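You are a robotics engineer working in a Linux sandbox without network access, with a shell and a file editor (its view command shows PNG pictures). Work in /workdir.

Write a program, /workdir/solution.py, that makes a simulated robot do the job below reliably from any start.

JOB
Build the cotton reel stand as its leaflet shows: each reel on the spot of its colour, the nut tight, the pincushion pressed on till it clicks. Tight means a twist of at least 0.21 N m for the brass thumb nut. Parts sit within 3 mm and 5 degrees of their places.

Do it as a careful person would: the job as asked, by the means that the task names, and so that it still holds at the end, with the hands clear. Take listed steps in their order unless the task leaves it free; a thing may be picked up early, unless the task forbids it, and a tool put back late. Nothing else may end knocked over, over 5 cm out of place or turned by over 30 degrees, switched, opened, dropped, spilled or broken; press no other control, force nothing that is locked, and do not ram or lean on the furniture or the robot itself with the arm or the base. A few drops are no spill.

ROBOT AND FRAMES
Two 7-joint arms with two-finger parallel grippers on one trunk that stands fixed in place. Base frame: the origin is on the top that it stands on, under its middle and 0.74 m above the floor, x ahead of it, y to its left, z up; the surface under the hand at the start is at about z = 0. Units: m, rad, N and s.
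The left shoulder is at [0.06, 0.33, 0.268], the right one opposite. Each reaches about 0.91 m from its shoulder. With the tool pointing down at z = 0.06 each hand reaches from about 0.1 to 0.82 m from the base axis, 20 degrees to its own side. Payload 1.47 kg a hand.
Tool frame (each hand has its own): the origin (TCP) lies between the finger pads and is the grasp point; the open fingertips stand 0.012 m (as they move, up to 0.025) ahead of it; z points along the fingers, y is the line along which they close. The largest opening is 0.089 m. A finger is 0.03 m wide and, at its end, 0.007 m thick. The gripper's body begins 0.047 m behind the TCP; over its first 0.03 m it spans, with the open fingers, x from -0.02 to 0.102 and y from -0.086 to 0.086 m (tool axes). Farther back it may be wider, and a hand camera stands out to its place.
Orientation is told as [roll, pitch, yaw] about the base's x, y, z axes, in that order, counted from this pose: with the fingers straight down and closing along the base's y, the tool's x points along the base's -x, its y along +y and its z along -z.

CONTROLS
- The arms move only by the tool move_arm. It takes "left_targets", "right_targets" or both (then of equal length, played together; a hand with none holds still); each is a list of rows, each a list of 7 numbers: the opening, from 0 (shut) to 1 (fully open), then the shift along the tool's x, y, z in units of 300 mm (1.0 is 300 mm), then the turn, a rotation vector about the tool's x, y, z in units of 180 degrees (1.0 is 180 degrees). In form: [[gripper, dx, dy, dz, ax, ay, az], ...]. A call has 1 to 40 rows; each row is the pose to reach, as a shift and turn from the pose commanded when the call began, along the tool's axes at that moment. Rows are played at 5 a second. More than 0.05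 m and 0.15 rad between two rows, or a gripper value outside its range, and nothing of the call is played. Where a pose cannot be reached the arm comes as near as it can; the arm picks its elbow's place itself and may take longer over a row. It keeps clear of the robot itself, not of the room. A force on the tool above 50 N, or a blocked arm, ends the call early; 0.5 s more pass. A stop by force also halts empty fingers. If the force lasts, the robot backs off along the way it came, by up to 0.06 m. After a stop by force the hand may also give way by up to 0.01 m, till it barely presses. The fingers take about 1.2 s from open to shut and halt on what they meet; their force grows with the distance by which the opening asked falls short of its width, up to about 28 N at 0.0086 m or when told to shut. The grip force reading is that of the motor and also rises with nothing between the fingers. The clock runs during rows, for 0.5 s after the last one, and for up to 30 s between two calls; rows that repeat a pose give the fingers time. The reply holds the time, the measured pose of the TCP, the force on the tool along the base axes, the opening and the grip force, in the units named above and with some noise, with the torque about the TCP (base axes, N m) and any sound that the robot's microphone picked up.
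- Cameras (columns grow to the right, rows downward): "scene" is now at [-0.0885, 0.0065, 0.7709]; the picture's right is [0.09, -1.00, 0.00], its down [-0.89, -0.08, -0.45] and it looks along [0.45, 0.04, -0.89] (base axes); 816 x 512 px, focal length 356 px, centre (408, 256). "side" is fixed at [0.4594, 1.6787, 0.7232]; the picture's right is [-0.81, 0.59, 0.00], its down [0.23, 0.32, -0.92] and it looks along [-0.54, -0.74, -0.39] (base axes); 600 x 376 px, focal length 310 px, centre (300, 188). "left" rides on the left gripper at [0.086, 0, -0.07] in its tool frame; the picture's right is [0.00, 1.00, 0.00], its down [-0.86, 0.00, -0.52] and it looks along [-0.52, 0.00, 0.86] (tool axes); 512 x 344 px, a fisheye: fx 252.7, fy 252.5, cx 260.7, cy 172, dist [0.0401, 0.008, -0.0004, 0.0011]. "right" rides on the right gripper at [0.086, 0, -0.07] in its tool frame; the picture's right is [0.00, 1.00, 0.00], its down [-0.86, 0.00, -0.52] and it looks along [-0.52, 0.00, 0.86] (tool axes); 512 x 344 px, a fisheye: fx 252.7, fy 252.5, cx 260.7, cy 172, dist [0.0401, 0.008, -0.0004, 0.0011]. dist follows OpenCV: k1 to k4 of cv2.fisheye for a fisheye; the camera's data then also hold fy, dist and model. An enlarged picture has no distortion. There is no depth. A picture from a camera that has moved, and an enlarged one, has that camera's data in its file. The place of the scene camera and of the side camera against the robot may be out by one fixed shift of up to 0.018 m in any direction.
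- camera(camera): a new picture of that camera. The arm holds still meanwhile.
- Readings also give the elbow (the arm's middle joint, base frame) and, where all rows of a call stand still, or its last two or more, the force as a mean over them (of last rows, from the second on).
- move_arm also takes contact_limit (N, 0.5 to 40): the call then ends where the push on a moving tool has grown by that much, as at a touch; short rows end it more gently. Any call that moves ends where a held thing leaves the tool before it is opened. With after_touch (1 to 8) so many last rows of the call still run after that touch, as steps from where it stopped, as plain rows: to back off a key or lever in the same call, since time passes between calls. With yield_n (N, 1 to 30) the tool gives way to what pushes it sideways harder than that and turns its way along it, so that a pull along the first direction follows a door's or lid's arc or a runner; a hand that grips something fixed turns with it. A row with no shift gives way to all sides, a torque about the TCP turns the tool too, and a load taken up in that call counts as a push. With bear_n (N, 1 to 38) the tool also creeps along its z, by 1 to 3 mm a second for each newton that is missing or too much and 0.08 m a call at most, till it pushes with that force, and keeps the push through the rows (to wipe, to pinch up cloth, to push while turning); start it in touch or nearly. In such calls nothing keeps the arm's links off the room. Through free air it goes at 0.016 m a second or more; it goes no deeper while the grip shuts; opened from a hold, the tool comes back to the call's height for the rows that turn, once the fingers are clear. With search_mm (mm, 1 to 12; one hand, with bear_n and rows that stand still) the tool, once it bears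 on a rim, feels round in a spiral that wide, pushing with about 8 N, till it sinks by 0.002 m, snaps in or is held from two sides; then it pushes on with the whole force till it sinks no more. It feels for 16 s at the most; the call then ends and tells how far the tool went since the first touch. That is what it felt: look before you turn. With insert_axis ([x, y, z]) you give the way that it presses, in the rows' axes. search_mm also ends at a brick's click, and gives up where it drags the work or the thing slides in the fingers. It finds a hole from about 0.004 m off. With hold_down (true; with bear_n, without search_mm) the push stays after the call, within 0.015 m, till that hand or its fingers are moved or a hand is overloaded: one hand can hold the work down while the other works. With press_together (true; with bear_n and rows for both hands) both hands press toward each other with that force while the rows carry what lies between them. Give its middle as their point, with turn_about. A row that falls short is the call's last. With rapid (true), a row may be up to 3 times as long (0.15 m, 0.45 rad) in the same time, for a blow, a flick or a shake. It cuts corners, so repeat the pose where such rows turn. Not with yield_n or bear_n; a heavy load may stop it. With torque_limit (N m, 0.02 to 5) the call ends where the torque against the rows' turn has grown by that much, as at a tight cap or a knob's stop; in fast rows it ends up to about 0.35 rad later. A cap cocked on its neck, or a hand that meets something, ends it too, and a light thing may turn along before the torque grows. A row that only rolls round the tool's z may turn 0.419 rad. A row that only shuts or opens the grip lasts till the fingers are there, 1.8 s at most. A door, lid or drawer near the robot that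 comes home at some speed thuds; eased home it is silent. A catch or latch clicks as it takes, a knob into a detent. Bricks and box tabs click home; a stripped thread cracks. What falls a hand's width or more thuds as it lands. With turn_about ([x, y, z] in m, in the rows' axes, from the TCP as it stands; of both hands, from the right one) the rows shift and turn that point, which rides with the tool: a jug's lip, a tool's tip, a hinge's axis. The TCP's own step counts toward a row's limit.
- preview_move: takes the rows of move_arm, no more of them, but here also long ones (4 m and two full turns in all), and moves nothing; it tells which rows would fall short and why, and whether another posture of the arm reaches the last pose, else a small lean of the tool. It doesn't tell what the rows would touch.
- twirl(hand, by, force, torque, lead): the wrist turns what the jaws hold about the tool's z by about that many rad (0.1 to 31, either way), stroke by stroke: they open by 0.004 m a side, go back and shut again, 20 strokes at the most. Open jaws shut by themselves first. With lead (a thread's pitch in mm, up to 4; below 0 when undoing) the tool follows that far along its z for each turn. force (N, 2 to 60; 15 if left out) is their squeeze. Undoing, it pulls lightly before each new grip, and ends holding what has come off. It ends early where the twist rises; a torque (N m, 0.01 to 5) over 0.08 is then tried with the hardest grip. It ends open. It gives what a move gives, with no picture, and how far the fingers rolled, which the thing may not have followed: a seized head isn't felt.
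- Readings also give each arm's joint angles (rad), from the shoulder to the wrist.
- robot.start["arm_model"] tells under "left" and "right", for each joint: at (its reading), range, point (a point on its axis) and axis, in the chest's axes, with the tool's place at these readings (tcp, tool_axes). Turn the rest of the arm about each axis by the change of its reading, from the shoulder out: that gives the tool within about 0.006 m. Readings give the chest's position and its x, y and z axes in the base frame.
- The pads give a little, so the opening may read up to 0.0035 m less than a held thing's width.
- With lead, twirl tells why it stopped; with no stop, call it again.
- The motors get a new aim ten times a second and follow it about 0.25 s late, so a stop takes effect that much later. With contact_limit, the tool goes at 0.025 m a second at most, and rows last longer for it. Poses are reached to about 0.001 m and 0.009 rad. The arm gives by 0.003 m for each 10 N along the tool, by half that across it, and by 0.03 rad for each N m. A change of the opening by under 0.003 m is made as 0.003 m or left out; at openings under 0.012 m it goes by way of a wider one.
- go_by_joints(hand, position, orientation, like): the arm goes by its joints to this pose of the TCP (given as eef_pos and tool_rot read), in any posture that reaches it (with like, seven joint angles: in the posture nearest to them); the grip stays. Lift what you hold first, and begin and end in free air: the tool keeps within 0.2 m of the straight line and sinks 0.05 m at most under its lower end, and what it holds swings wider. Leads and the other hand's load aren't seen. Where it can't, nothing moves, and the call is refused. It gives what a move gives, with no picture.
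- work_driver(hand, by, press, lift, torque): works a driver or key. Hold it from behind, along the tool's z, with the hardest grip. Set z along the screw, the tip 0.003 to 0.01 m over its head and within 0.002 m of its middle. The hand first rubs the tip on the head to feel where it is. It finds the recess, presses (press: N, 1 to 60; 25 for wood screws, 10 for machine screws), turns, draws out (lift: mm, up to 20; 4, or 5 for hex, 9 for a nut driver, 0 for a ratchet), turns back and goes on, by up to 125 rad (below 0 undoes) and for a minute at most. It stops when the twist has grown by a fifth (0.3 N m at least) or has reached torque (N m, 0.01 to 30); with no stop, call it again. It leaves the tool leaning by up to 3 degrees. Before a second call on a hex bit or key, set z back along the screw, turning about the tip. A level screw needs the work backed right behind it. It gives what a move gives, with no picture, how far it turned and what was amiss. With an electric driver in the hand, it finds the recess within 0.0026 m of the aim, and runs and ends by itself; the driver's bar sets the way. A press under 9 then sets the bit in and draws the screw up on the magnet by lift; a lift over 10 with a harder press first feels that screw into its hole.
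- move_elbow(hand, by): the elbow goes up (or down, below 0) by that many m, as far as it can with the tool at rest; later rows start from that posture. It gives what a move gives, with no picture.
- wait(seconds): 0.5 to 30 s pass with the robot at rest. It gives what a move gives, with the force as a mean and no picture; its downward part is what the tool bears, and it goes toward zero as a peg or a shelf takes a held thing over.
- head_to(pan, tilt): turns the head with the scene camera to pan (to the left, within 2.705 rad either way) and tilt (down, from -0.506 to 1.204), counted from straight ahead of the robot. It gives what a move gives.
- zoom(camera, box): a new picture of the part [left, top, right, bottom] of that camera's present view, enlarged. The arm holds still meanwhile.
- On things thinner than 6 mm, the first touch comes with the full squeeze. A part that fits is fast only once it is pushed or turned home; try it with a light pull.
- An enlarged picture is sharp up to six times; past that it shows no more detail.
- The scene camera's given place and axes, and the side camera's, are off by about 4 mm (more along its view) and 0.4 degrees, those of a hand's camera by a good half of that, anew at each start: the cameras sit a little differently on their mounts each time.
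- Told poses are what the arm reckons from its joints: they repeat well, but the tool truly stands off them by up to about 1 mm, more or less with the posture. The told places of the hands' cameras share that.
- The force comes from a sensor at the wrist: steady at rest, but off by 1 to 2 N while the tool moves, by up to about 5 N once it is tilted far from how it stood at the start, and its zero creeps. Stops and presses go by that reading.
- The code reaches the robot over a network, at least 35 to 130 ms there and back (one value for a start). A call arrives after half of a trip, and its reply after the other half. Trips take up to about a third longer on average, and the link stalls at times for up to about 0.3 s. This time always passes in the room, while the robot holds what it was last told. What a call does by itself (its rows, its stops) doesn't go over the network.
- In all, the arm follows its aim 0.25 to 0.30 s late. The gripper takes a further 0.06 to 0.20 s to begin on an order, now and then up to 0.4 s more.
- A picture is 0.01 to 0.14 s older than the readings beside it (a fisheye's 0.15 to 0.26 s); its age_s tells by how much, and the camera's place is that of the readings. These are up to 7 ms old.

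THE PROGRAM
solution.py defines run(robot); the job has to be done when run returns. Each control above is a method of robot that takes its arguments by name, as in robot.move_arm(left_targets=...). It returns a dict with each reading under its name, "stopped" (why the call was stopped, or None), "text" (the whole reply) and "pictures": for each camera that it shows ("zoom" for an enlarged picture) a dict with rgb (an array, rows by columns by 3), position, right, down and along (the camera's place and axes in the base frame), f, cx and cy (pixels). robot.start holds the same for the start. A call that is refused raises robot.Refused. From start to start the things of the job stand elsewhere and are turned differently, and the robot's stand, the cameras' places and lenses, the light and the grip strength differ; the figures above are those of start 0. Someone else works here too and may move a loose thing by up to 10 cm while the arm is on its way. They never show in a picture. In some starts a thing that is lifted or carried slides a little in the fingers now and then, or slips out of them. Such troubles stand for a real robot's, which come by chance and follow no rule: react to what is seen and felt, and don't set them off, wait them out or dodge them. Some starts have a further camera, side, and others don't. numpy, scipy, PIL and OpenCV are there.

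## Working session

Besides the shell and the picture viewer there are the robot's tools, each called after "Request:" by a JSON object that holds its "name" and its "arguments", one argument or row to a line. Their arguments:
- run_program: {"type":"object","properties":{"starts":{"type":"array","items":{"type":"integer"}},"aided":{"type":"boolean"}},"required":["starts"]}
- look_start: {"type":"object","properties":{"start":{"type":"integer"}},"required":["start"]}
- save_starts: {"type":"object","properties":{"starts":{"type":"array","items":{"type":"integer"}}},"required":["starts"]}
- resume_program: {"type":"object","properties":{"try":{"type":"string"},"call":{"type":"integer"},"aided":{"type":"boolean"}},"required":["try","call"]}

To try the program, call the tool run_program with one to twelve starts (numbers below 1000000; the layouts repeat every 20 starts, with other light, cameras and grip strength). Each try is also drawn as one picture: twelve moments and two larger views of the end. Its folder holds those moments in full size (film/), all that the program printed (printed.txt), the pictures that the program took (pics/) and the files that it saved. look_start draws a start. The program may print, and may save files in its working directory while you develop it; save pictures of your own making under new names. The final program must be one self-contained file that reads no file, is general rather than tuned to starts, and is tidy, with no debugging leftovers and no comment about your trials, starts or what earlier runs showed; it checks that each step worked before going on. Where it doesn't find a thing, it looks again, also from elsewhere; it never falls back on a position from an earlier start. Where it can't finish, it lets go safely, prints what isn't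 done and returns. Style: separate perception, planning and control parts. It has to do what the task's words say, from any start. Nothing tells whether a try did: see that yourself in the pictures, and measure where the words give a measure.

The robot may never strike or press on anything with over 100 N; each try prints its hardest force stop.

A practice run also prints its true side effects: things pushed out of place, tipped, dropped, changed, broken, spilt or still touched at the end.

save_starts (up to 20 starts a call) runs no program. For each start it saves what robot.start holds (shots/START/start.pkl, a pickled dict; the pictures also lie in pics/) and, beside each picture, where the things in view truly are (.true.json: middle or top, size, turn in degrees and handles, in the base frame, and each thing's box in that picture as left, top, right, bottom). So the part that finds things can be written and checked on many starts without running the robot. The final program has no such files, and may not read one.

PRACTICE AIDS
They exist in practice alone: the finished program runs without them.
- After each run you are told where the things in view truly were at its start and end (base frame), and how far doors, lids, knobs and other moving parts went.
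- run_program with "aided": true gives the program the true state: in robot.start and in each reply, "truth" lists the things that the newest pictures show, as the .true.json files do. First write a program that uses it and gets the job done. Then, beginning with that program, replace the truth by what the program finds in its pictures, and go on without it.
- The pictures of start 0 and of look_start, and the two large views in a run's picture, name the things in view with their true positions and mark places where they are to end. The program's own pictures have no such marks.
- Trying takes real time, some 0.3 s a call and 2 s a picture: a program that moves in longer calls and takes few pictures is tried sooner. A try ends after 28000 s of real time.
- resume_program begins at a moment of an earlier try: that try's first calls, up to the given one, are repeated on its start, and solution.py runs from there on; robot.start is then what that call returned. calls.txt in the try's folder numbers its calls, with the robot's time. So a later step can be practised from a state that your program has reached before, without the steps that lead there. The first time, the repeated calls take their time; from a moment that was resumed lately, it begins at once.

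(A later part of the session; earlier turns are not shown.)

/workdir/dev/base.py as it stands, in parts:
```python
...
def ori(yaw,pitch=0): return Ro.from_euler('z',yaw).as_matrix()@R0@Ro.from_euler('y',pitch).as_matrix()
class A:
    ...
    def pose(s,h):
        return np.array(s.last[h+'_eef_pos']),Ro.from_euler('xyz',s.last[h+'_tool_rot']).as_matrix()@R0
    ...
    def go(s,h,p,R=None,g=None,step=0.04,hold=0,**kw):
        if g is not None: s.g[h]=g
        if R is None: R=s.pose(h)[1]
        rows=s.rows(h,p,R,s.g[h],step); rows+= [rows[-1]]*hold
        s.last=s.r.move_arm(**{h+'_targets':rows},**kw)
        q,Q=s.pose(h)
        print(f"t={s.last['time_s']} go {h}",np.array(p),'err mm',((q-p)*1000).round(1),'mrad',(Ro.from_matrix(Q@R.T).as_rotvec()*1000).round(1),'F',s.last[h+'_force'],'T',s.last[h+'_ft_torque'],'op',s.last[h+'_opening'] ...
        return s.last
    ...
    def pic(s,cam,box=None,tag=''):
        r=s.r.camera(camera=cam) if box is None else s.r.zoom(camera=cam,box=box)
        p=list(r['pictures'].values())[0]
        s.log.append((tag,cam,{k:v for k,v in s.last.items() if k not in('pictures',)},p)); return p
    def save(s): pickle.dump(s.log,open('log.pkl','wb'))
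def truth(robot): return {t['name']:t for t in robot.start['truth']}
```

Request:
{"name": "run_program", "arguments": {
  "starts": [0],
  "aided": true
}}

```text
start 0: the program ran to its end; ended at 32 s after 37 calls; force stops 0; side effects: none; picture: runs/003_start0/film.png
truly, at the start (base frame, m): reel stand base middle [0.328, 0.01, 0.09], turned -90.0 degrees; red cotton reel middle [0.538, 0.308, 0.023], turned 118.0 degrees; orange cotton reel middle [0.239, 0.161, 0.023], turned 82.0 degrees; yellow cotton reel middle [0.178, 0.149, 0.023], turned -92.0 degrees; green cotton reel middle [0.433, 0.262, 0.023], turned -12.0 degrees; blue cotton reel middle [0.399, 0.34, 0.023], turned 106.0 degrees; purple cotton reel middle [0.205, 0.218, 0.023], turned 113.0 degrees; small white cotton reel middle [0.252, -0.148, 0.016], turned 126.0 degrees; small black cotton reel middle [0.317, 0.144, 0.016], turned -45.0 degrees; small pink cotton reel middle [0.308, -0.111, 0.016], turned 3.0 degrees; turned column middle [0.513, 0.236, 0.04], turned 107.0 degrees; upper tier middle [0.135, -0.057, 0.022], turned -126.0 degrees; brass thumb nut middle [0.287, -0.266, 0.007], turned 40.0 degrees; pincushion middle [0.372, -0.303, 0.019], turned 131.0 degrees; reel stand leaflet middle [0.531, -0.035, 0.133], turned -90.0 degrees; red peg middle [0.408, 0.53, 0.065], turned 90.0 degrees
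truly, at the end (base frame, m): reel stand base middle [0.328, 0.01, 0.09], turned -90.0 degrees; red cotton reel middle [0.538, 0.308, 0.023], turned 118.0 degrees; orange cotton reel middle [0.239, 0.161, 0.023], turned 82.0 degrees; yellow cotton reel middle [0.178, 0.149, 0.023], turned -92.0 degrees; green cotton reel middle [0.433, 0.262, 0.023], turned -12.0 degrees; blue cotton reel middle [0.399, 0.34, 0.023], turned 106.0 degrees; purple cotton reel middle [0.205, 0.218, 0.023], turned 113.0 degrees; small white cotton reel middle [0.252, -0.148, 0.016], turned 126.0 degrees; small black cotton reel middle [0.317, 0.144, 0.016], turned -45.0 degrees; small pink cotton reel middle [0.308, -0.111, 0.016], turned 3.0 degrees; turned column middle [0.513, 0.236, 0.04], turned 107.0 degrees; upper tier middle [0.135, -0.057, 0.022], turned -126.0 degrees; brass thumb nut middle [0.287, -0.266, 0.007], turned 40.0 degrees; pincushion middle [0.372, -0.303, 0.019], turned 131.0 degrees; reel stand leaflet middle [0.531, -0.035, 0.133], turned -90.0 degrees
(1 is at the shoulder); short by 0.466 m and 0.0 rad; no clear posture reaches the last pose from here)', 'left hand would fall short': 'row 3 (row 3: joint 1, 7 at its end (1 is at the shoulder); short by 0.466 m and 0.0 rad; no clear posture reaches the last pose from here)', 'truth': [{'name': 'reel stand base', 'centre': [0.328, 0.01, 0.09], 'size': [0.176, 0.176, 0.179], 'yaw': -90.0, 'tilt': 0, 'foot_top_z': [0.0, 0.179]}, {'name': 'red cotton reel', 'centre': [0.538, 0.308, 0.023], 'size': [0.032, 0.032, 0.045], 'yaw': 118.0, 'tilt': 0, 'foot_top_z': [0.0, 0.045]}, {'name': 'orange cotton reel', 'centre': [0.239, 0.161, 0.023], 'size': [0.032, 0.032, 0.045], 'yaw': 82.0, 'tilt': 0, 'foot_top_z': [0.0, 0.045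]}, {'name': 'yellow cotton reel', 'centre': [0.178, 0.149, 0.023], 'size': [0.032, 0.032, 0.045], 'yaw': -92.0, 'tilt': 0, 'foot_top_z': [0.0, 0.045]}, {'name': 'green cotton reel', 'centre': [0.433, 0.262, 0.023], 'size': [0.032, 0.032, 0.045], 'yaw': -12.0, 'tilt': 0, 'foot_top_z': [0.0, 0.045]}, {'name': 'blue cotton reel', 'centre': [0.399, 0.34, 0.023], 'size': [0.032, 0.032, 0.045], 'yaw': 106.0, 'tilt': 0, 'foot_top_z': [0.0, 0.045]}, {'name': 'purple cotton reel', 'centre': [0.205, 0.218, 0.023], 'size': [0.032, 0.032, 0.045], 'yaw': 113.0, 'tilt': 0, 'foot_top_z': [0.0, 0.045]}, {'name': 'small white cotton reel', 'centre': [0.252, -0.148, 0.016], 'size': [0.026, 0.026, 0.032], 'yaw': 126.0, 'tilt': 0, 'foot_top_z': [0.0, 0.032]}, {'name': 'small black cotton reel', 'centre': [0.317, 0.144, 0.016], 'size': [0.026, 0.026, 0.032], 'yaw': -45.0, 'tilt': 0, 'foot_top_z': [0.0, 0.032]}, {'name': 'small pink cotton reel', 'centre': [0.308, -0.111, 0.016], 'size': [0.026, 0.026, 0.032], 'yaw': 3.0, 'tilt': 0, 'foot_top_z': [0.0, 0.032]}, {'name': 'turned column', 'centre': [0.513, 0.236, 0.04], 'size': [0.026, 0.026, 0.08], 'yaw': 107.0, 'tilt': 0, 'foot_top_z': [0.0, 0.08]}, {'name': 'upper tier', 'centre': [0.135, -0.057, 0.022], 'size': [0.108, 0.105, 0.044], 'yaw': -126.0, 'tilt': 0, 'foot_top_z': [0.0, 0.044]}, {'name': 'brass thumb nut', 'centre': [0.287, -0.266, 0.007], 'size': [0.03, 0.03, 0.014], 'yaw': 40.0, 'tilt': 0, 'foot_top_z': [0.0, 0.014]}, {'name': 'pincushion', 'centre': [0.372, -0.303, 0.019], 'size': [0.048, 0.048, 0.038], 'yaw': 131.0, 'tilt': 0, 'foot_top_z': [0.0, 0.038]}, {'name': 'reel stand leaflet', 'centre': [0.531, -0.035, 0.133], 'size': [0.42, 0.193, 0.265], 'yaw': -90.0, 'tilt': 0, 'foot_top_z': [0.0, 0.265]}]}
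```

```bash
cd /workdir; ls runs/003_start0 ; head -c 4200 runs/003_start0/printed.txt; cat > dev/mont.py <<'EOF'
import sys,cv2,numpy as np
def mont(ims,out,cols=3,w=512):
    ims=[cv2.imread(i) if isinstance(i,str) else i for i in ims]
    ims=[cv2.resize(i,(w,int(w*i.shape[0]/i.shape[1])),interpolation=cv2.INTER_AREA) for i in ims]
    h=max(i.shape[0] for i in ims); ims=[np.pad(i,((0,h-i.shape[0]),(0,0),(0,0))) for i in ims]
    while len(ims)%cols: ims.append(ims[0]*0)
    cv2.imwrite(out,np.vstack([np.hstack(ims[i:i+cols]) for i in range(0,len(ims),cols)]))
if __name__=='__main__': mont(sys.argv[4:],sys.argv[1],int(sys.argv[2]),int(sys.argv[3]))
EOF
ls runs/003_start0/pics | grep png | tr '\n' ' '; python3 dev/mont.py pics/a.png 4 450 $(ls runs/003_start0/pics/*.png | tail -n +5)
```

```text
calls.txt
film
film.png
log.pkl
pics
printed.txt
solution.py
/workdir/runs/003_start0 ['Refused', 'start']
t=3.2 go right [ 0.3  -0.45  0.33] err mm [ 0.   0.6 -0.4] mrad [ 4.5  3.  -2. ] F [-0.1, 0.0, 0.2] T [-0.01, -0.01, 0.0] op 0.0888 0.2 q [0.559, -0.97, -0.593, 2.323, -0.478, 1.688, -2.402] None ["right joints allow a turn about the tool's z of: [6.283, -1.745]"]
t=5.1 go left [0.328 0.01  0.25 ] err mm [-0.3 -0.5  0.1] mrad [ 1. -2.  1.] F [0.1, -0.1, 0.3] T [0.0, 0.02, 0.0] op 0.0888 0.0 q [0.846, -0.187, 0.028, 2.176, 0.003, 1.152, -2.267] None ["left joints allow a turn about the tool's z of: [0.698, -5.411]"]
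t=6.0 go left [0.328 0.01  0.25 ] err mm [-0.1 -0.4  0.2] mrad [0. 0. 1.] F [-0.1, 0.1, 0.0] T [-0.01, -0.01, 0.0] op 0.0888 0.0 q [0.846, -0.187, 0.026, 2.178, 0.005, 1.15, -2.269] None ["left joints allow a turn about the tool's z of: [0.698, -5.411]"]
t=8.8 go left [0.328 0.01  0.25 ] err mm [ 0.4  0.3 -0.1] mrad [ 0.   0.  -2.2] F [0.1, -0.1, -0.1] T [0.01, 0.01, 0.0] op 0.0888 0.0 q [0.749, -0.188, 0.117, 2.178, 0.024, 1.15, -1.244] None ["left joints allow a turn about the tool's z of: [1.745, -4.363]"]
t=9.7 go left [0.328 0.01  0.25 ] err mm [ 0.3  0.6 -0.1] mrad [ 0.   0.  -2.2] F [-0.1, -0.1, 0.0] T [0.01, 0.0, 0.0] op 0.0888 0.1 q [0.749, -0.19, 0.115, 2.18, 0.024, 1.15, -1.244] None ["left joints allow a turn about the tool's z of: [1.745, -4.363]"]
t=12.3 go left [0.328 0.01  0.25 ] err mm [-0.1  0.   0.2] mrad [-2.7  0.7  3.6] F [0.3, -0.2, 0.0] T [0.02, 0.04, -0.01] op 0.0888 0.0 q [0.649, -0.192, 0.208, 2.178, 0.045, 1.152, -0.208] None ["left joints allow a turn about the tool's z of: [2.793, -3.316]"]
t=13.2 go left [0.328 0.01  0.25 ] err mm [-0.1  0.1 -0.1] mrad [-1.   1.7  1.6] F [0.3, 0.0, 0.2] T [0.0, 0.05, 0.0] op 0.0888 0.1 q [0.651, -0.192, 0.208, 2.178, 0.045, 1.15, -0.209] None ["left joints allow a turn about the tool's z of: [2.793, -3.316]"]
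t=16.0 go left [0.328 0.01  0.25 ] err mm [-0.4 -0.5 -0.3] mrad [4.  2.  0.4] F [-0.1, 0.0, 0.0] T [0.0, -0.02, -0.01] op 0.0888 0.0 q [0.55, -0.192, 0.304, 2.173, 0.061, 1.157, 0.822] None ["left joints allow a turn about the tool's z of: [3.84, -2.269]"]
t=16.8 go left [0.328 0.01  0.25 ] err mm [ 0.8 -0.2  0.8] mrad [ 4.   2.  -3.6] F [-0.1, 0.1, -0.1] T [0.0, -0.02, 0.0] op 0.0888 0.0 q [0.55, -0.19, 0.302, 2.169, 0.061, 1.161, 0.819] None ["left joints allow a turn about the tool's z of: [3.84, -2.269]"]
t=19.5 go left [0.328 0.01  0.25 ] err mm [-1.1  0.1 -0.6] mrad [-4.1 -1.1  5.4] F [0.0, -0.2, 0.2] T [0.03, 0.01, 0.0] op 0.0888 0.0 q [0.443, -0.209, 0.4, 2.185, 0.093, 1.148, 1.85] None ["left joints allow a turn about the tool's z of: [5.061, -1.222]"]
t=20.4 go left [0.328 0.01  0.25 ] err mm [0.4 0.1 0.5] mrad [-5.5 -1.5 -4.6] F [0.3, 0.0, 0.1] T [0.0, 0.04, 0.0] op 0.0888 0.1 q [0.443, -0.208, 0.398, 2.18, 0.091, 1.15, 1.84] None ["left joints allow a turn about the tool's z of: [4.887, -1.222]"]
t=25.1 go left [0.328 0.01  0.25 ] err mm [ 0.2  0.3 -0.3] mrad [2.  0.  0.2] F [0.0, 0.2, 0.2] T [-0.03, -0.01, 0.01] op 0.0888 0.1 q [0.658, -0.188, 0.201, 2.176, 0.04, 1.154, -0.731] None ["left joints allow a turn about the tool's z of: [2.269, -3.84]"]
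grip 1 26.1 0.0888 0.0 [-0.1, 0.2, 0.2] ["left joints allow a turn about the tool's z of: [2.269, -3.84]"]
grip 0.5 28.3 0.044 0.1 [0.1, 0.1, 0.2] ["left joints allow a turn about the tool's z of: [2.269, -3.84]"]
grip 0.3 29.9 0.0272 0.1 [0.1, 0.1, 0.3] ["left joints allow a turn about the tool's z of: [2.269, -3.84]"]
grip 0 31.8 0.0 21.5 [0.0, 0.2, 0.3] ["left joints allow a turn about the tool's z of: [2.269, -3.84]"]
{'stopped': None, 'text': 'left hand would fall short: row 3 (row 3: joint 1, 7 at its end (1 is at the shoulder); short by 0.466 m and 0.0 rad; no clear posture reaches the last pose from here)', 'left hand would fall short': 'row 3 (row 3: joint 1, 7 at its end (1 is at the shoulder); short by 0.466 m and 0.0 rad; no clear posture reaches the last pose from here)', 'truth': [{'name': 'reel stand base', 'centre': [0.328, 0.01, 0.09], 'size': [0.176, 0.176, 0.179], 'yaw': -90.0, 'tilt': 0, 'foot_top_z': [0.0, 0.179]}, {'name': 'red cotton reel', 'centre': [0.538, 0.308, 0.023], 'size': [0.032, 0.032, 0.045], 'yaw': 118.0, 't000_left.png 000_right.png 000_scene.png 000_side.png 005_left.png 006_zoom.png 007_zoom.png 010_left.png 011_zoom.png 015_left.png 016_zoom.png 017_zoom.png 020_left.png 021_zoom.png 025_left.png 026_zoom.png 030_left.png 031_zoom.png 033_left.png 034_zoom.png 036_left.png 037_zoom.png 040_left.png 041_zoom.png 
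```

View /workdir/pics/a.png

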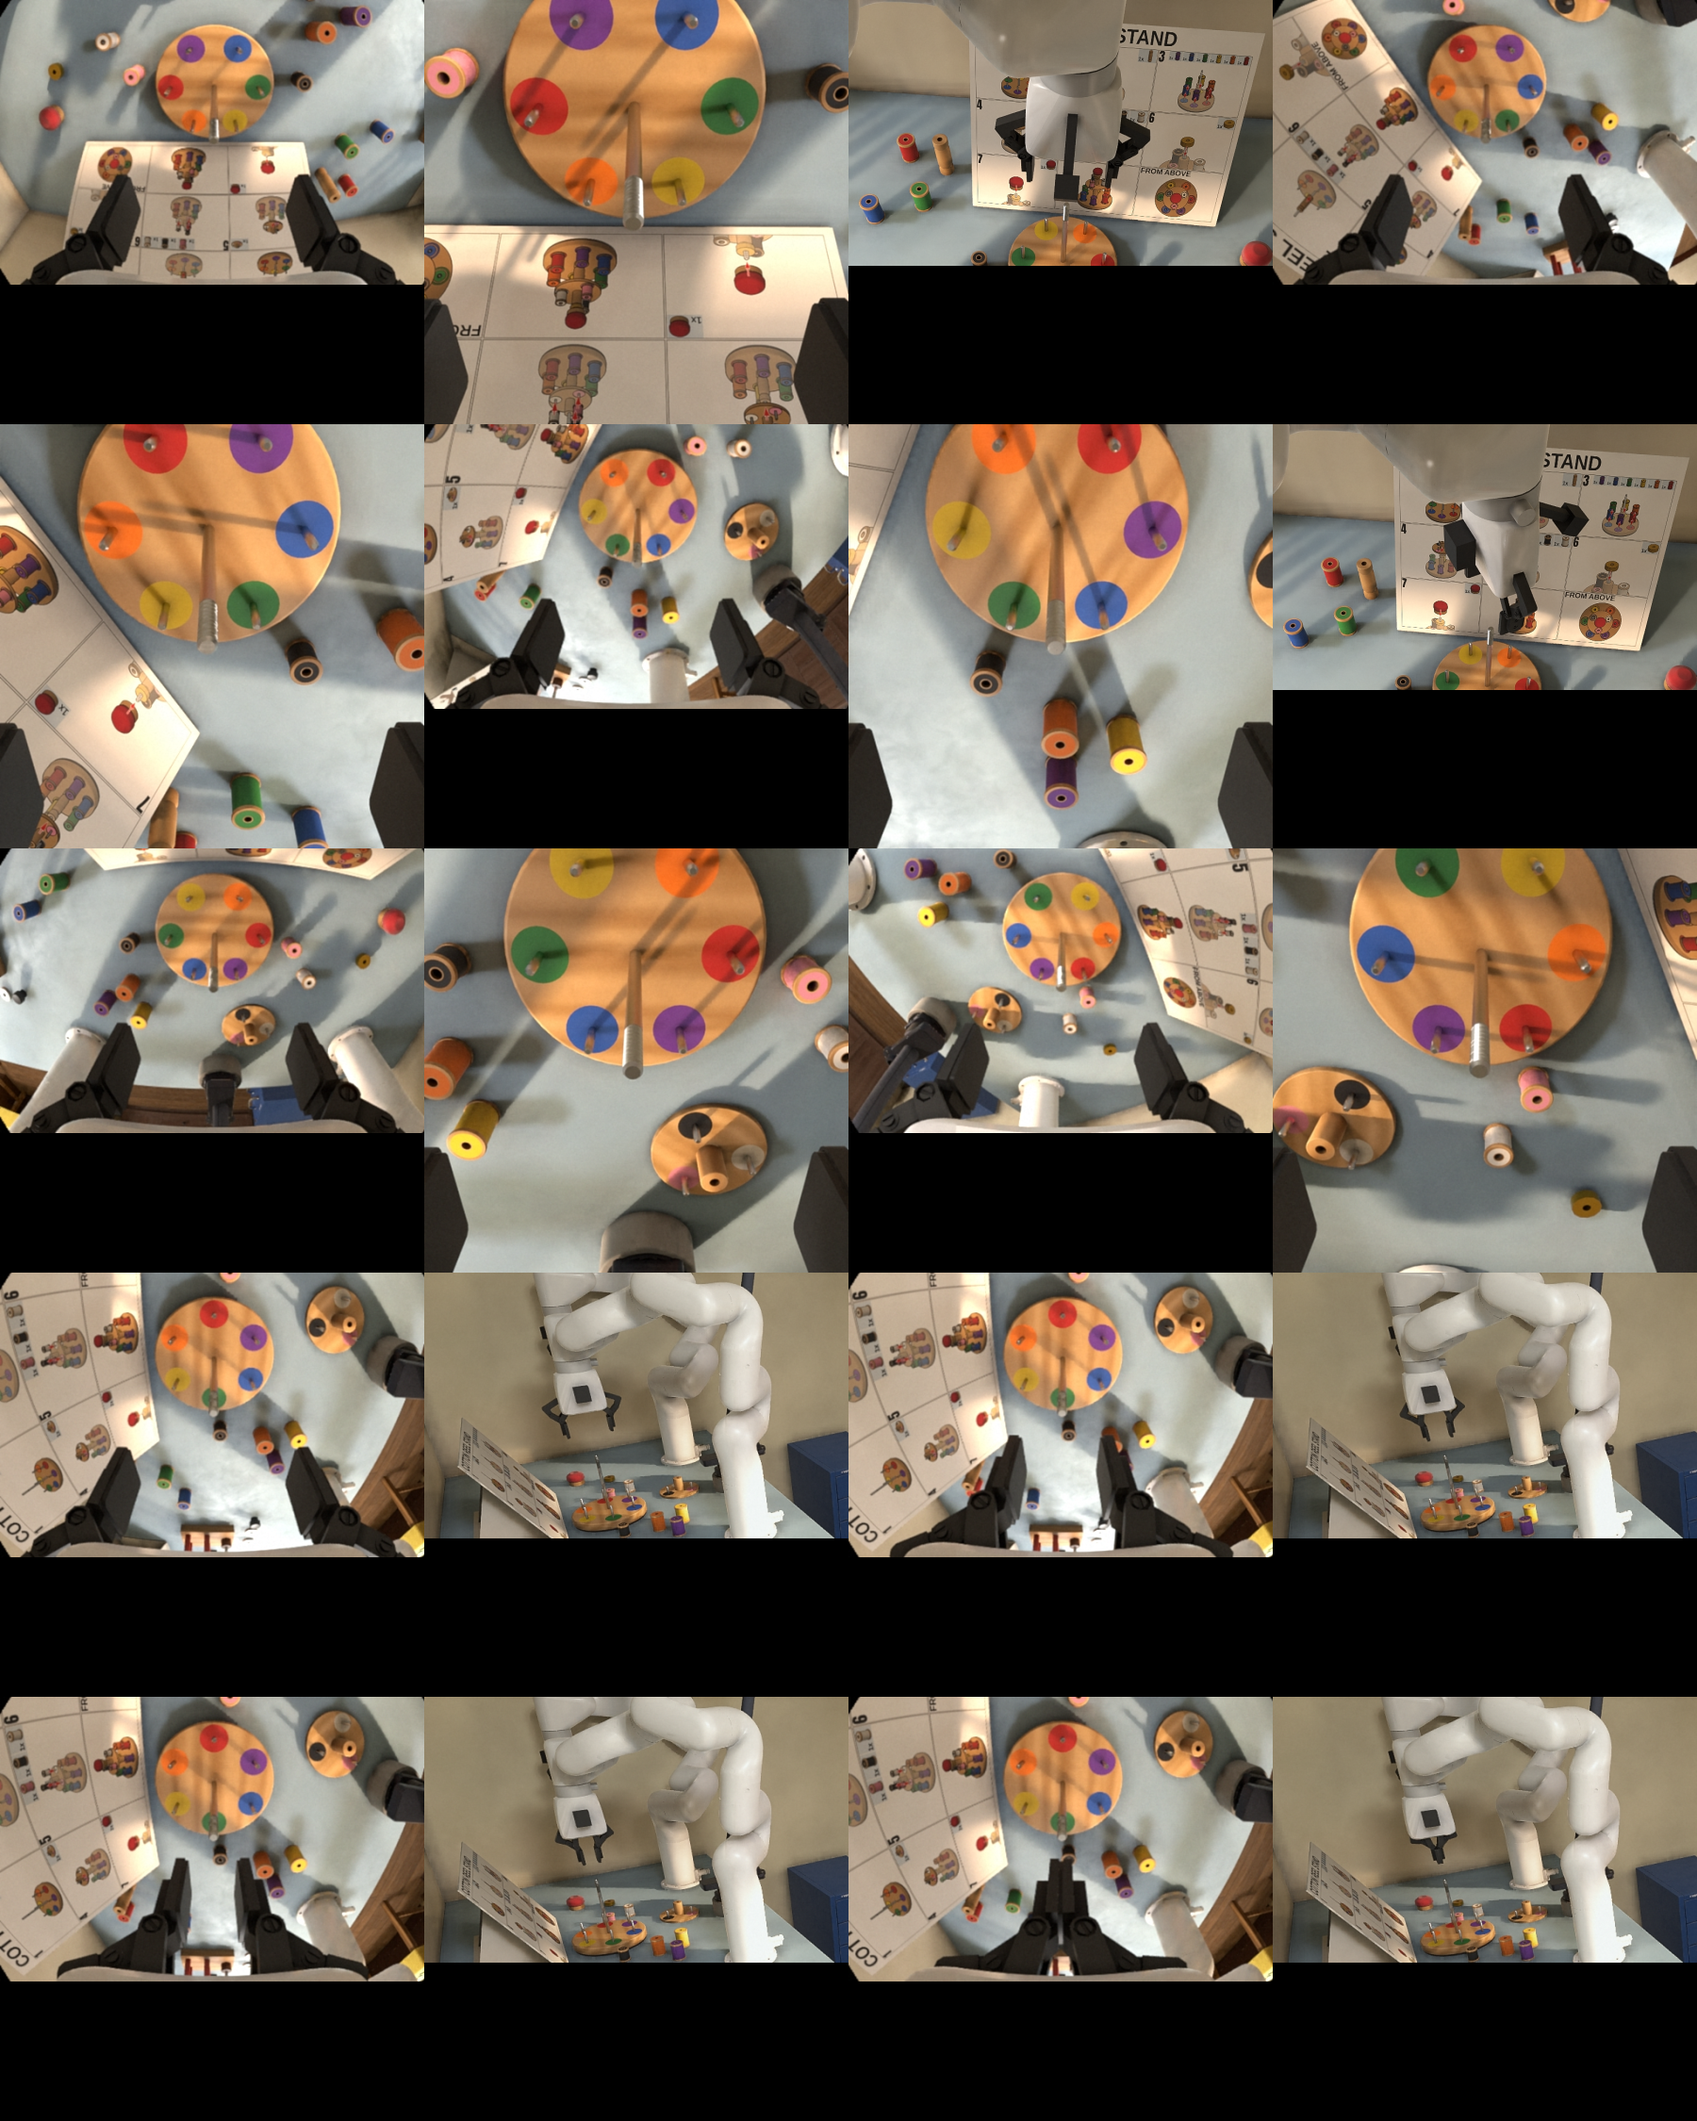

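```bash
cd /workdir; cat runs/003_start0/pics/005_left.json; echo; cat runs/003_start0/pics/006_zoom.json; echo; python3 -c "
import cv2; print(cv2.imread('runs/003_start0/pics/006_zoom.png').shape)"
cat > dev/e2.py <<'EOF'
def box_for(a,h,P,r):
    p,R=a.pose(h); c=p+R@[0.086,0,-0.07]
    ax=R@np.array([[0,1,0],[-0.8555,0,-0.5178],[-0.5178,0,0.8555]]).T
    v=ax.T@(np.array(P)-c); d=np.linalg.norm(v); th=np.arccos(v[2]/d); td=th*(1+0.0401*th**2+0.008*th**4)
    u=np.array([260.7,172])+252.7*td*v[:2]/np.linalg.norm(v[:2]); s=252.7*r/d
    return [int(max(0,u[0]-s)),int(max(0,u[1]-s)),int(min(512,u[0]+s)),int(min(344,u[1]+s))]
def run(robot):
    a=A(robot); T=truth(robot); b=np.array(T['reel stand base']['centre'])
    a.go('right',[0.3,-0.45,0.33],ori(-0.6))
    # side views of the gripper
    a.go('left',[0.25,0.60,0.3],ori(np.radians(60)))
    for yaw,g in ((80,1),(80,0.45),(170,1),(170,0.45),(170,0.3)):
        a.go('left',[0.25,0.70,0.42],ori(np.radians(yaw)),g=g,hold=5)
        a.pic('side',[110,20,310,180],tag='grip')
    a.go('left',[0.3,0.3,0.3],ori(np.radians(80)),g=1)
    for h,n,zs,yaws in (('left','reel stand base',(0.21,),(0,100,200,290)),('left','green cotton reel',(0.12,0.07),(0,90)),('left','turned column',(0.15,0.10),(0,)),('left','small black cotton reel',(0.10,),(270,))):
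        c=np.array(T[n]['centre'])
        for yaw in yaws:
            for z in zs:
                if z==zs[0]:
                    p,R=a.pose(h); a.go(h,[p[0],p[1],0.26])
                    y0=a.last[h+'_tool_rot'][2]%(2*np.pi); y0=y0 if y0<5.8 else 0
                    a.go(h,[c[0],c[1],0.26],ori((y0+np.radians(yaw))/2))
                    a.go(h,[c[0],c[1],0.26],ori(np.radians(yaw)))
                a.go(h,[c[0],c[1],z],ori(np.radians(yaw)),hold=2)
                a.pic(h,box_for(a,h,[c[0],c[1],0.04 if 'base' in n else c[2]],0.11 if 'base' in n else 0.045),tag=n)
    p,R=a.pose('left'); a.go('left',[p[0],p[1],0.26]); a.go('left',[0.3,0.4,0.3])
    for h,n,zs,yaws in (('right','upper tier',(0.13,),(-90,-170)),('right','brass thumb nut',(0.07,),(-90,0)),('right','pincushion',(0.09,0.05),(0,-90))):
        c=np.array(T[n]['centre'])
        for yaw in yaws:
            for z in zs:
                if z==zs[0]:
                    p,R=a.pose(h); a.go(h,[p[0],p[1],0.2])
                    a.go(h,[c[0],c[1],0.2],ori(np.radians(yaw)))
                a.go(h,[c[0],c[1],z],ori(np.radians(yaw)),hold=2)
                a.pic(h,box_for(a,h,c,0.07 if 'tier' in n else 0.04),tag=n)
    a.save(); print('done'+' '*1500)
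EOF
cat dev/base.py dev/e2.py > solution.py
```

```text
{"position": [0.2422, 0.0089, 0.3207], "right": [-0.001, 1.0, -0.0013], "down": [0.8552, 0.0015, 0.5184], "along": [0.5184, -0.0005, -0.8552], "f": 252.7, "cx": 260.7, "cy": 172.0, "fy": 252.5, "dist": [0.0401, 0.008, -0.0004, 0.0011], "model": "fisheye", "age_s": 0.191}
{"position": [0.2421, 0.0089, 0.3207], "right": [-0.001, 1.0, -0.0012], "down": [0.8551, 0.0015, 0.5184], "along": [0.5184, -0.0005, -0.8552], "f": 532.2, "cx": 257.6, "cy": 273.2, "age_s": 0.197}
(512, 512, 3)
```

Request:
{"name": "run_program", "arguments": {
  "starts": [0],
  "aided": true
}}

```text
start 0: the program ran to its end; ended at 138 s after 89 calls; force stops 0; side effects: none; picture: runs/004_start0/film.png
truly, at the start (base frame, m): reel stand base middle [0.328, 0.01, 0.09], turned -90.0 degrees; red cotton reel middle [0.538, 0.308, 0.023], turned 118.0 degrees; orange cotton reel middle [0.239, 0.161, 0.023], turned 82.0 degrees; yellow cotton reel middle [0.178, 0.149, 0.023], turned -92.0 degrees; green cotton reel middle [0.433, 0.262, 0.023], turned -12.0 degrees; blue cotton reel middle [0.399, 0.34, 0.023], turned 106.0 degrees; purple cotton reel middle [0.205, 0.218, 0.023], turned 113.0 degrees; small white cotton reel middle [0.252, -0.148, 0.016], turned 126.0 degrees; small black cotton reel middle [0.317, 0.144, 0.016], turned -45.0 degrees; small pink cotton reel middle [0.308, -0.111, 0.016], turned 3.0 degrees; turned column middle [0.513, 0.236, 0.04], turned 107.0 degrees; upper tier middle [0.135, -0.057, 0.022], turned -126.0 degrees; brass thumb nut middle [0.287, -0.266, 0.007], turned 40.0 degrees; pincushion middle [0.372, -0.303, 0.019], turned 131.0 degrees; reel stand leaflet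 middle [0.531, -0.035, 0.133], turned -90.0 degrees; red peg middle [0.408, 0.53, 0.065], turned 90.0 degrees
truly, at the end (base frame, m): reel stand base middle [0.328, 0.01, 0.09], turned -90.0 degrees; red cotton reel middle [0.538, 0.308, 0.023], turned 118.0 degrees; orange cotton reel middle [0.239, 0.161, 0.023], turned 82.0 degrees; yellow cotton reel middle [0.178, 0.149, 0.023], turned -92.0 degrees; green cotton reel middle [0.433, 0.262, 0.023], turned -12.0 degrees; blue cotton reel middle [0.399, 0.34, 0.023], turned 106.0 degrees; purple cotton reel middle [0.205, 0.218, 0.023], turned 113.0 degrees; small white cotton reel middle [0.252, -0.148, 0.016], turned 126.0 degrees; small black cotton reel middle [0.317, 0.144, 0.016], turned -45.0 degrees; small pink cotton reel middle [0.308, -0.111, 0.016], turned 3.0 degrees; turned column middle [0.513, 0.236, 0.04], turned 107.0 degrees; upper tier middle [0.135, -0.057, 0.022], turned -126.0 degrees; brass thumb nut middle [0.287, -0.266, 0.007], turned 40.0 degrees; pincushion middle [0.372, -0.303, 0.019], turned 131.0 degrees; red peg middle [0.351, 0.53, 0.065], turned 90.0 degrees; red peg middle [0.408, 0.53, 0.065], turned 90.0 degrees
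03  0.2  ] err mm [-0.4  0.6  0. ] mrad [-2.   2.  -0.2] F [0.3, 0.2, -0.5] T [-0.04, 0.03, -0.02] op 0.0888 0.1 q [0.515, -0.557, -0.389, 2.597, -0.232, 1.08, -1.279] None ["right joints allow a turn about the tool's z of: [5.585, -2.618]", 'hardest press of base, trunk or arm so far: 52 N', 'stops so far: 1']
t=136.1 go right [ 0.372 -0.303  0.09 ] err mm [ 0.6 -0.4  0.1] mrad [-2.  -2.   1.8] F [0.1, 0.3, -0.2] T [-0.05, 0.01, -0.02] op 0.0888 0.1 q [0.527, -0.309, -0.473, 2.772, -0.234, 0.66, -1.314] None ["right joints allow a turn about the tool's z of: [5.411, -2.269]", 'hardest press of base, trunk or arm so far: 52 N', 'stops so far: 1']
t=137.7 go right [ 0.372 -0.303  0.05 ] err mm [-0.4  0.7 -0.1] mrad [-3.  -2.   1.8] F [0.3, -0.1, -0.3] T [0.0, 0.04, -0.02] op 0.0888 0.1 q [0.56, -0.159, -0.506, 2.803, -0.173, 0.482, -1.36] None ["right joints allow a turn about the tool's z of: [4.538, -2.269]", 'hardest press of base, trunk or arm so far: 52 N', 'stops so far: 1']
done
```

```bash
cd /workdir; cut -c1-330 runs/004_start0/printed.txt | grep -n -m1 -B3 -A4 "stops so far"; grep -m1 "stops so far" runs/004_start0/printed.txt; python3 dev/mont.py pics/a.png 3 600 $(ls runs/004_start0/pics/*zoom.png | head -5);  python3 dev/mont.py pics/b.png 6 300 $(ls runs/004_start0/pics/*zoom.png | tail -n +6)
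```

```text
t=123.4 go right [ 0.287 -0.266  0.07 ] err mm [  2.1  -1.  127.9] mrad [  0.   9. -10.] F [0.3, 0.1, -0.5] T [-0.03, 0.03, -0.02] op 0.0888 0.0 q [0.808, -0.935, -0.466, 2.78, -0.384, 1.272, -2.492] stopped in row 2 (right hand): the arm was blocked (forearm on something outside); the commanded pose is now the measured one ["right joints allow a turn about the tool's z of: [6.283, -1.396]", 'the right forearm leant on something, up to 54 N', 'hardest press of base, trunk or arm so far: 52 N', 'stops so far: 1', 'stopped in row 2 (right hand): the arm was blocked (forearm on something outside); the commanded pose is now the measured one']
```

View /workdir/pics/a.png

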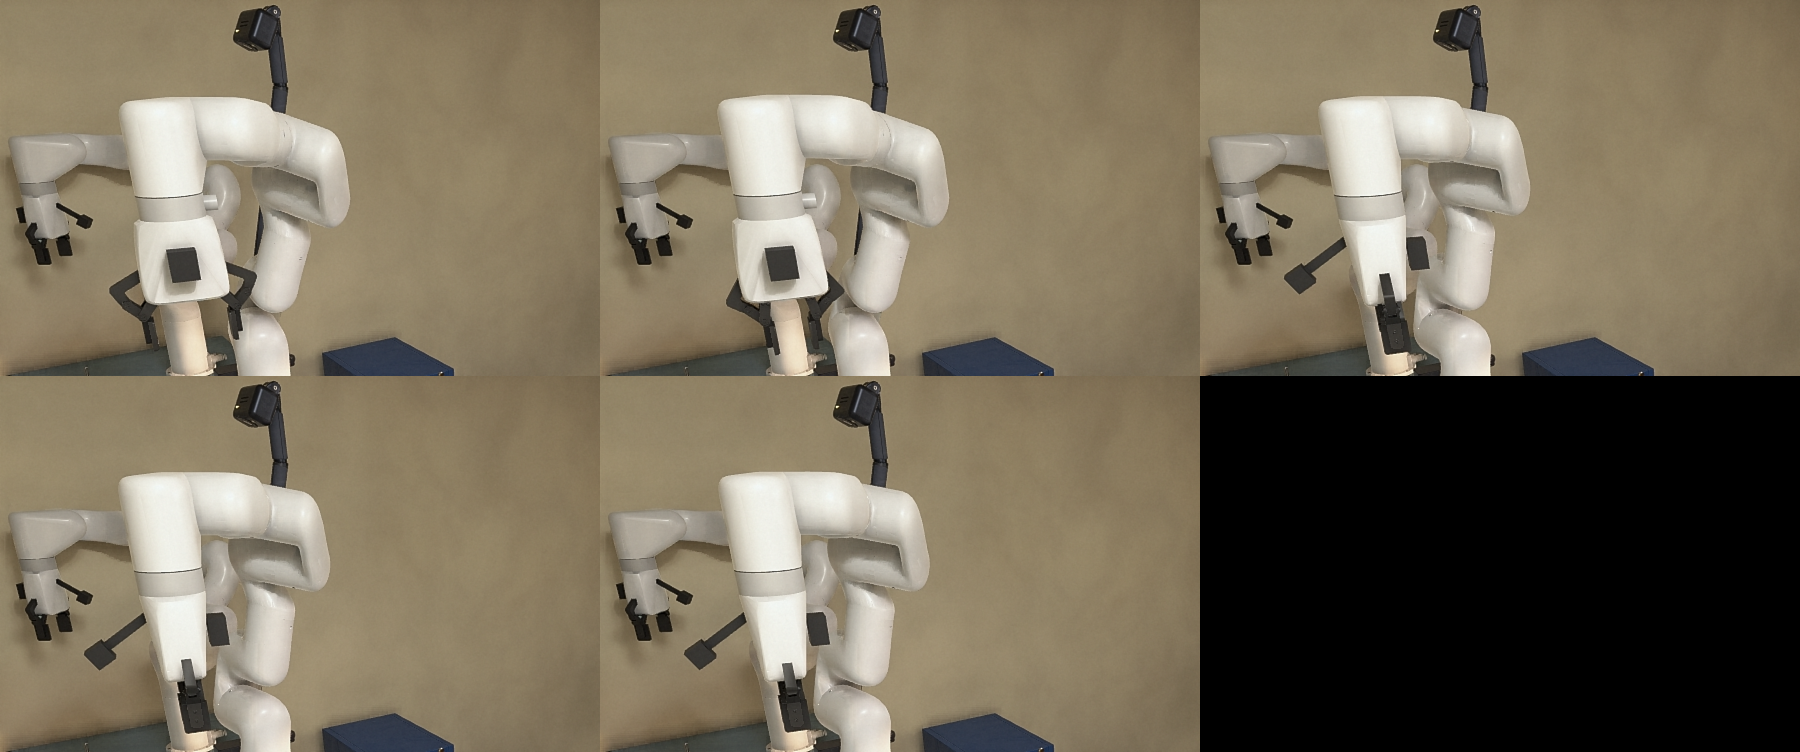

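View /workdir/pics/b.png

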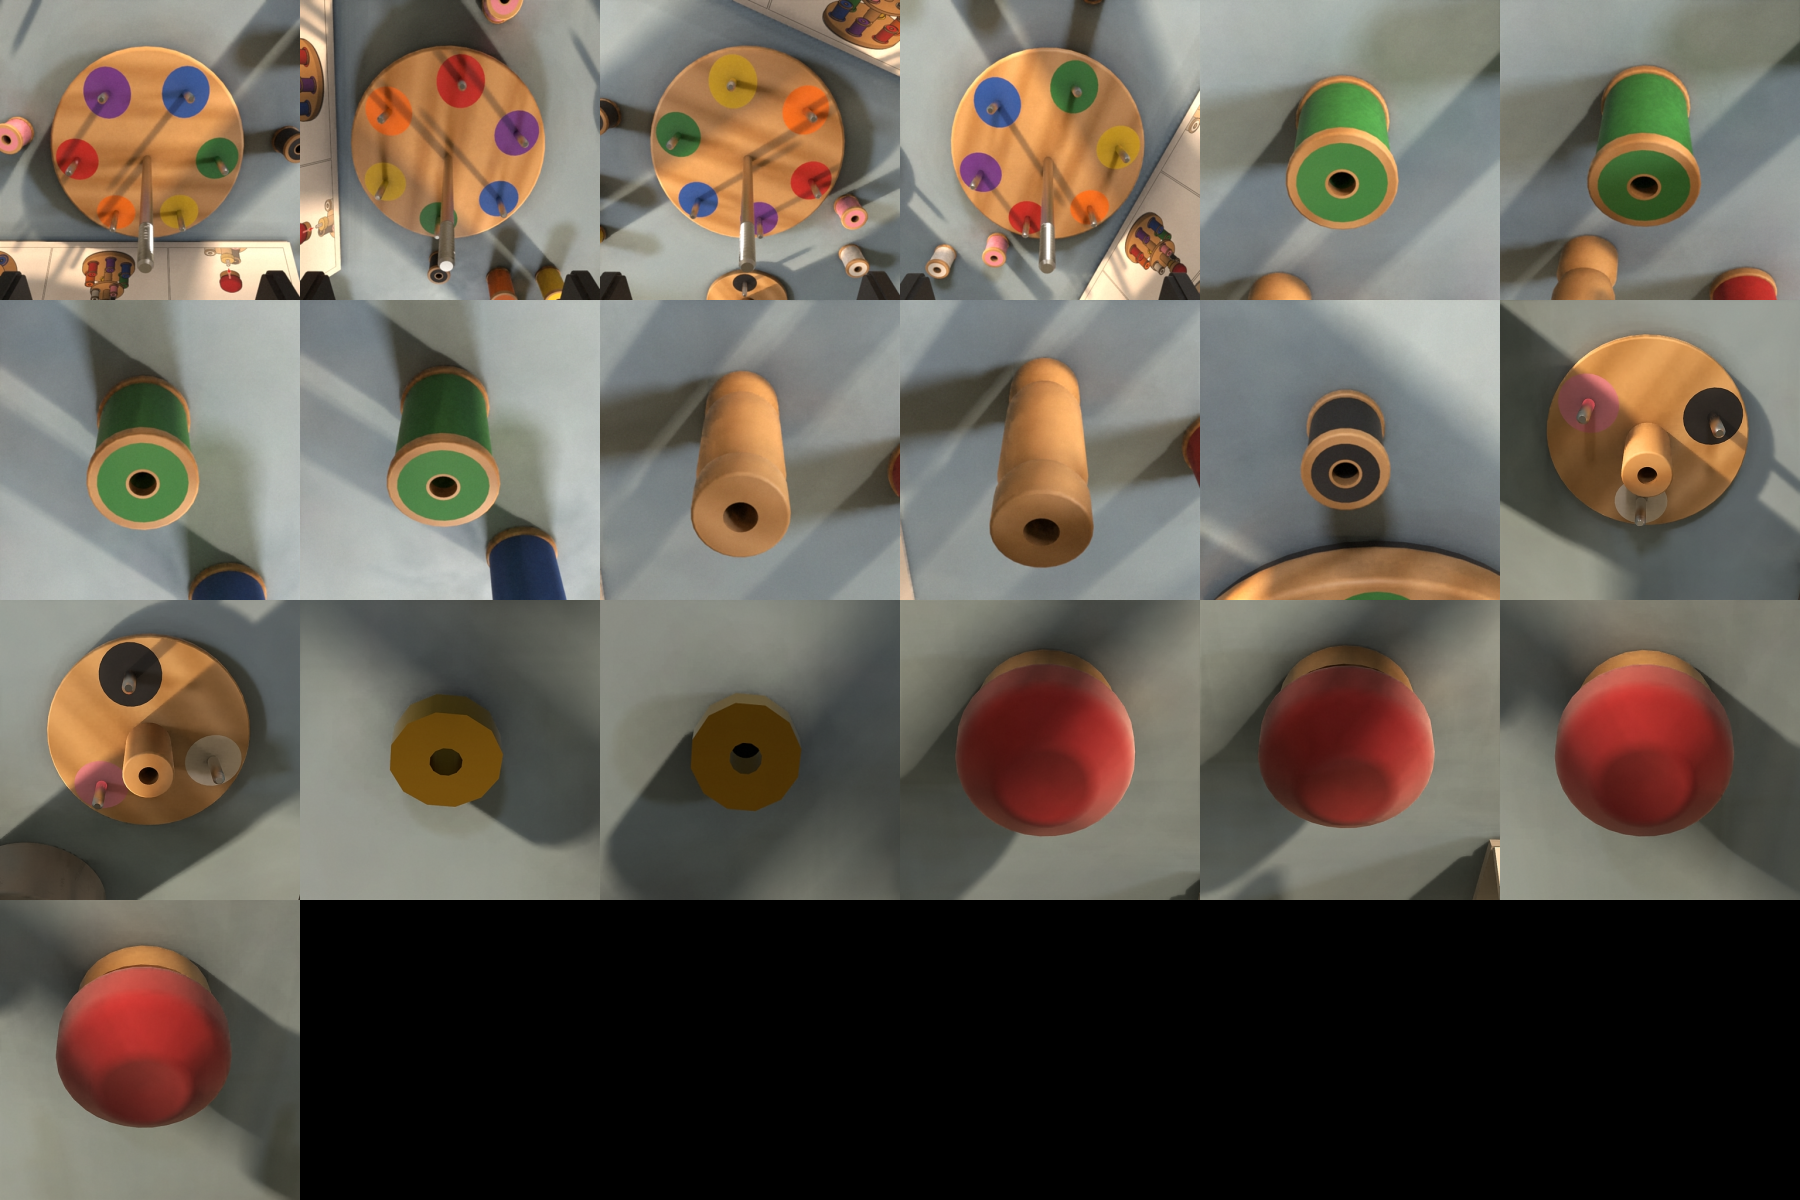

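```bash
cd /workdir; ls runs/004_start0/film; grep "go right" runs/004_start0/printed.txt | cut -c1-250 | sed -n 6,16p; python3 - <<'EOF'
import pickle
L=pickle.load(open('runs/004_start0/log.pkl','rb'))
for t,c,r,p in L[17:22]: print(t,r['right_elbow'],r['right_eef_pos'],r['right_joint angles'])
EOF
```

```text
00_0s.png
01_13s.png
02_24s.png
03_38s.png
04_51s.png
05_65s.png
06_76s.png
07_86s.png
08_100s.png
09_113s.png
10_127s.png
11_138s.png
t=110.6 go right [ 0.135 -0.057  0.2  ] err mm [-0.5 -0.5  0.8] mrad [-3.9 -0.7  0.1] F [0.1, 0.3, -0.4] T [-0.06, 0.01, -0.01] op 0.0888 0.1 q [0.4, -0.906, 0.764, 2.644, 0.599, 1.299, 0.578] None ["right joints allow a turn about the tool's z of: [
t=112.1 go right [ 0.135 -0.057  0.13 ] err mm [-0.5  0.9  0.2] mrad [1.6 2.3 3.1] F [0.5, 0.3, -0.3] T [-0.06, 0.06, -0.02] op 0.0888 0.1 q [0.401, -0.796, 0.918, 2.772, 0.716, 1.054, 0.559] None ["right joints allow a turn about the tool's z of: [2
t=113.3 go right [ 0.1345 -0.0561  0.2   ] err mm [ 0.5 -0.4 -0.7] mrad [ 3.   0.5 -2. ] F [0.0, 0.0, -0.7] T [-0.05, -0.01, -0.02] op 0.0888 0.1 q [0.401, -0.904, 0.763, 2.649, 0.606, 1.29, 0.571] None ["right joints allow a turn about the tool's z 
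t=116.0 go right [ 0.287 -0.266  0.2  ] err mm [-0.4  0.1  0. ] mrad [5.  4.  3.8] F [0.0, 0.7, -0.1] T [-0.11, 0.0, -0.02] op 0.0888 0.1 q [0.438, -0.866, -0.148, 2.8, -0.113, 1.208, -1.192] None ["right joints allow a turn about the tool's z of: [5
t=117.9 go right [ 0.287 -0.266  0.07 ] err mm [ 0.7 -0.6  0.6] mrad [ 0.  -2.   1.8] F [0.3, 0.2, -0.2] T [-0.05, 0.03, -0.01] op 0.0888 0.1 q [0.419, -0.55, -0.199, 3.044, -0.173, 0.646, -1.185] None ["right joints allow a turn about the tool's z o
t=119.5 go right [ 0.2877 -0.2666  0.2   ] err mm [-0.4  1.4 -0.2] mrad [ -7. -10.   0.] F [0.2, 0.1, -0.2] T [-0.03, 0.03, -0.03] op 0.0888 0.1 q [0.44, -0.873, -0.134, 2.806, -0.122, 1.197, -1.176] None ["right joints allow a turn about the tool's 
t=122.5 go right [ 0.287 -0.266  0.2  ] err mm [ 1.  -1.  -0.4] mrad [-2.  7. -7.] F [0.2, 0.2, -0.2] T [-0.04, 0.02, -0.02] op 0.0888 0.0 q [0.806, -0.942, -0.459, 2.779, -0.382, 1.281, -2.494] None ["right joints allow a turn about the tool's z of:
t=123.4 go right [ 0.287 -0.266  0.07 ] err mm [  2.1  -1.  127.9] mrad [  0.   9. -10.] F [0.3, 0.1, -0.5] T [-0.03, 0.03, -0.02] op 0.0888 0.0 q [0.808, -0.935, -0.466, 2.78, -0.384, 1.272, -2.492] stopped in row 2 (right hand): the arm was blocked
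t=124.6 go right [ 0.2891 -0.267   0.2   ] err mm [0.1 0.1 0.1] mrad [-0. -2.  0.] F [0.2, 0.1, -0.3] T [-0.02, 0.03, -0.02] op 0.0888 0.0 q [0.808, -0.937, -0.463, 2.775, -0.382, 1.279, -2.492] None ["right joints allow a turn about the tool's z of:
t=126.7 go right [ 0.372 -0.303  0.2  ] err mm [-1.4  0.8  0.8] mrad [ 2. -2. -2.] F [0.4, 0.3, -0.2] T [-0.05, 0.04, -0.02] op 0.0888 0.1 q [0.846, -0.677, -0.674, 2.587, -0.442, 1.15, -2.662] None ["right joints allow a turn about the tool's z of: 
t=128.3 go right [ 0.372 -0.303  0.09 ] err mm [-0.1  0.  -0.4] mrad [ 2. -2. -2.] F [0.2, 0.3, -0.1] T [-0.06, 0.03, -0.02] op 0.0888 0.0 q [0.902, -0.41, -0.878, 2.758, -0.487, 0.712, -2.693] None ["right joints allow a turn about the tool's z of: 
upper tier [-0.128, -0.3649, 0.4961] [0.1345, -0.0561, 0.1302] [0.401, -0.796, 0.918, 2.772, 0.716, 1.054, 0.559]
brass thumb nut [-0.0359, -0.3841, 0.545] [0.2877, -0.2666, 0.0706] [0.419, -0.55, -0.199, 3.044, -0.173, 0.646, -1.185]
brass thumb nut [-0.0671, -0.497, 0.48] [0.2891, -0.267, 0.1979] [0.808, -0.935, -0.466, 2.78, -0.384, 1.272, -2.492]
pincushion [0.0381, -0.4231, 0.55] [0.3719, -0.303, 0.0896] [0.902, -0.41, -0.878, 2.758, -0.487, 0.712, -2.693]
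pincushion [0.0761, -0.3871, 0.5602] [0.3725, -0.3033, 0.0501] [1.007, -0.23, -0.998, 2.786, -0.396, 0.522, -2.773]
```

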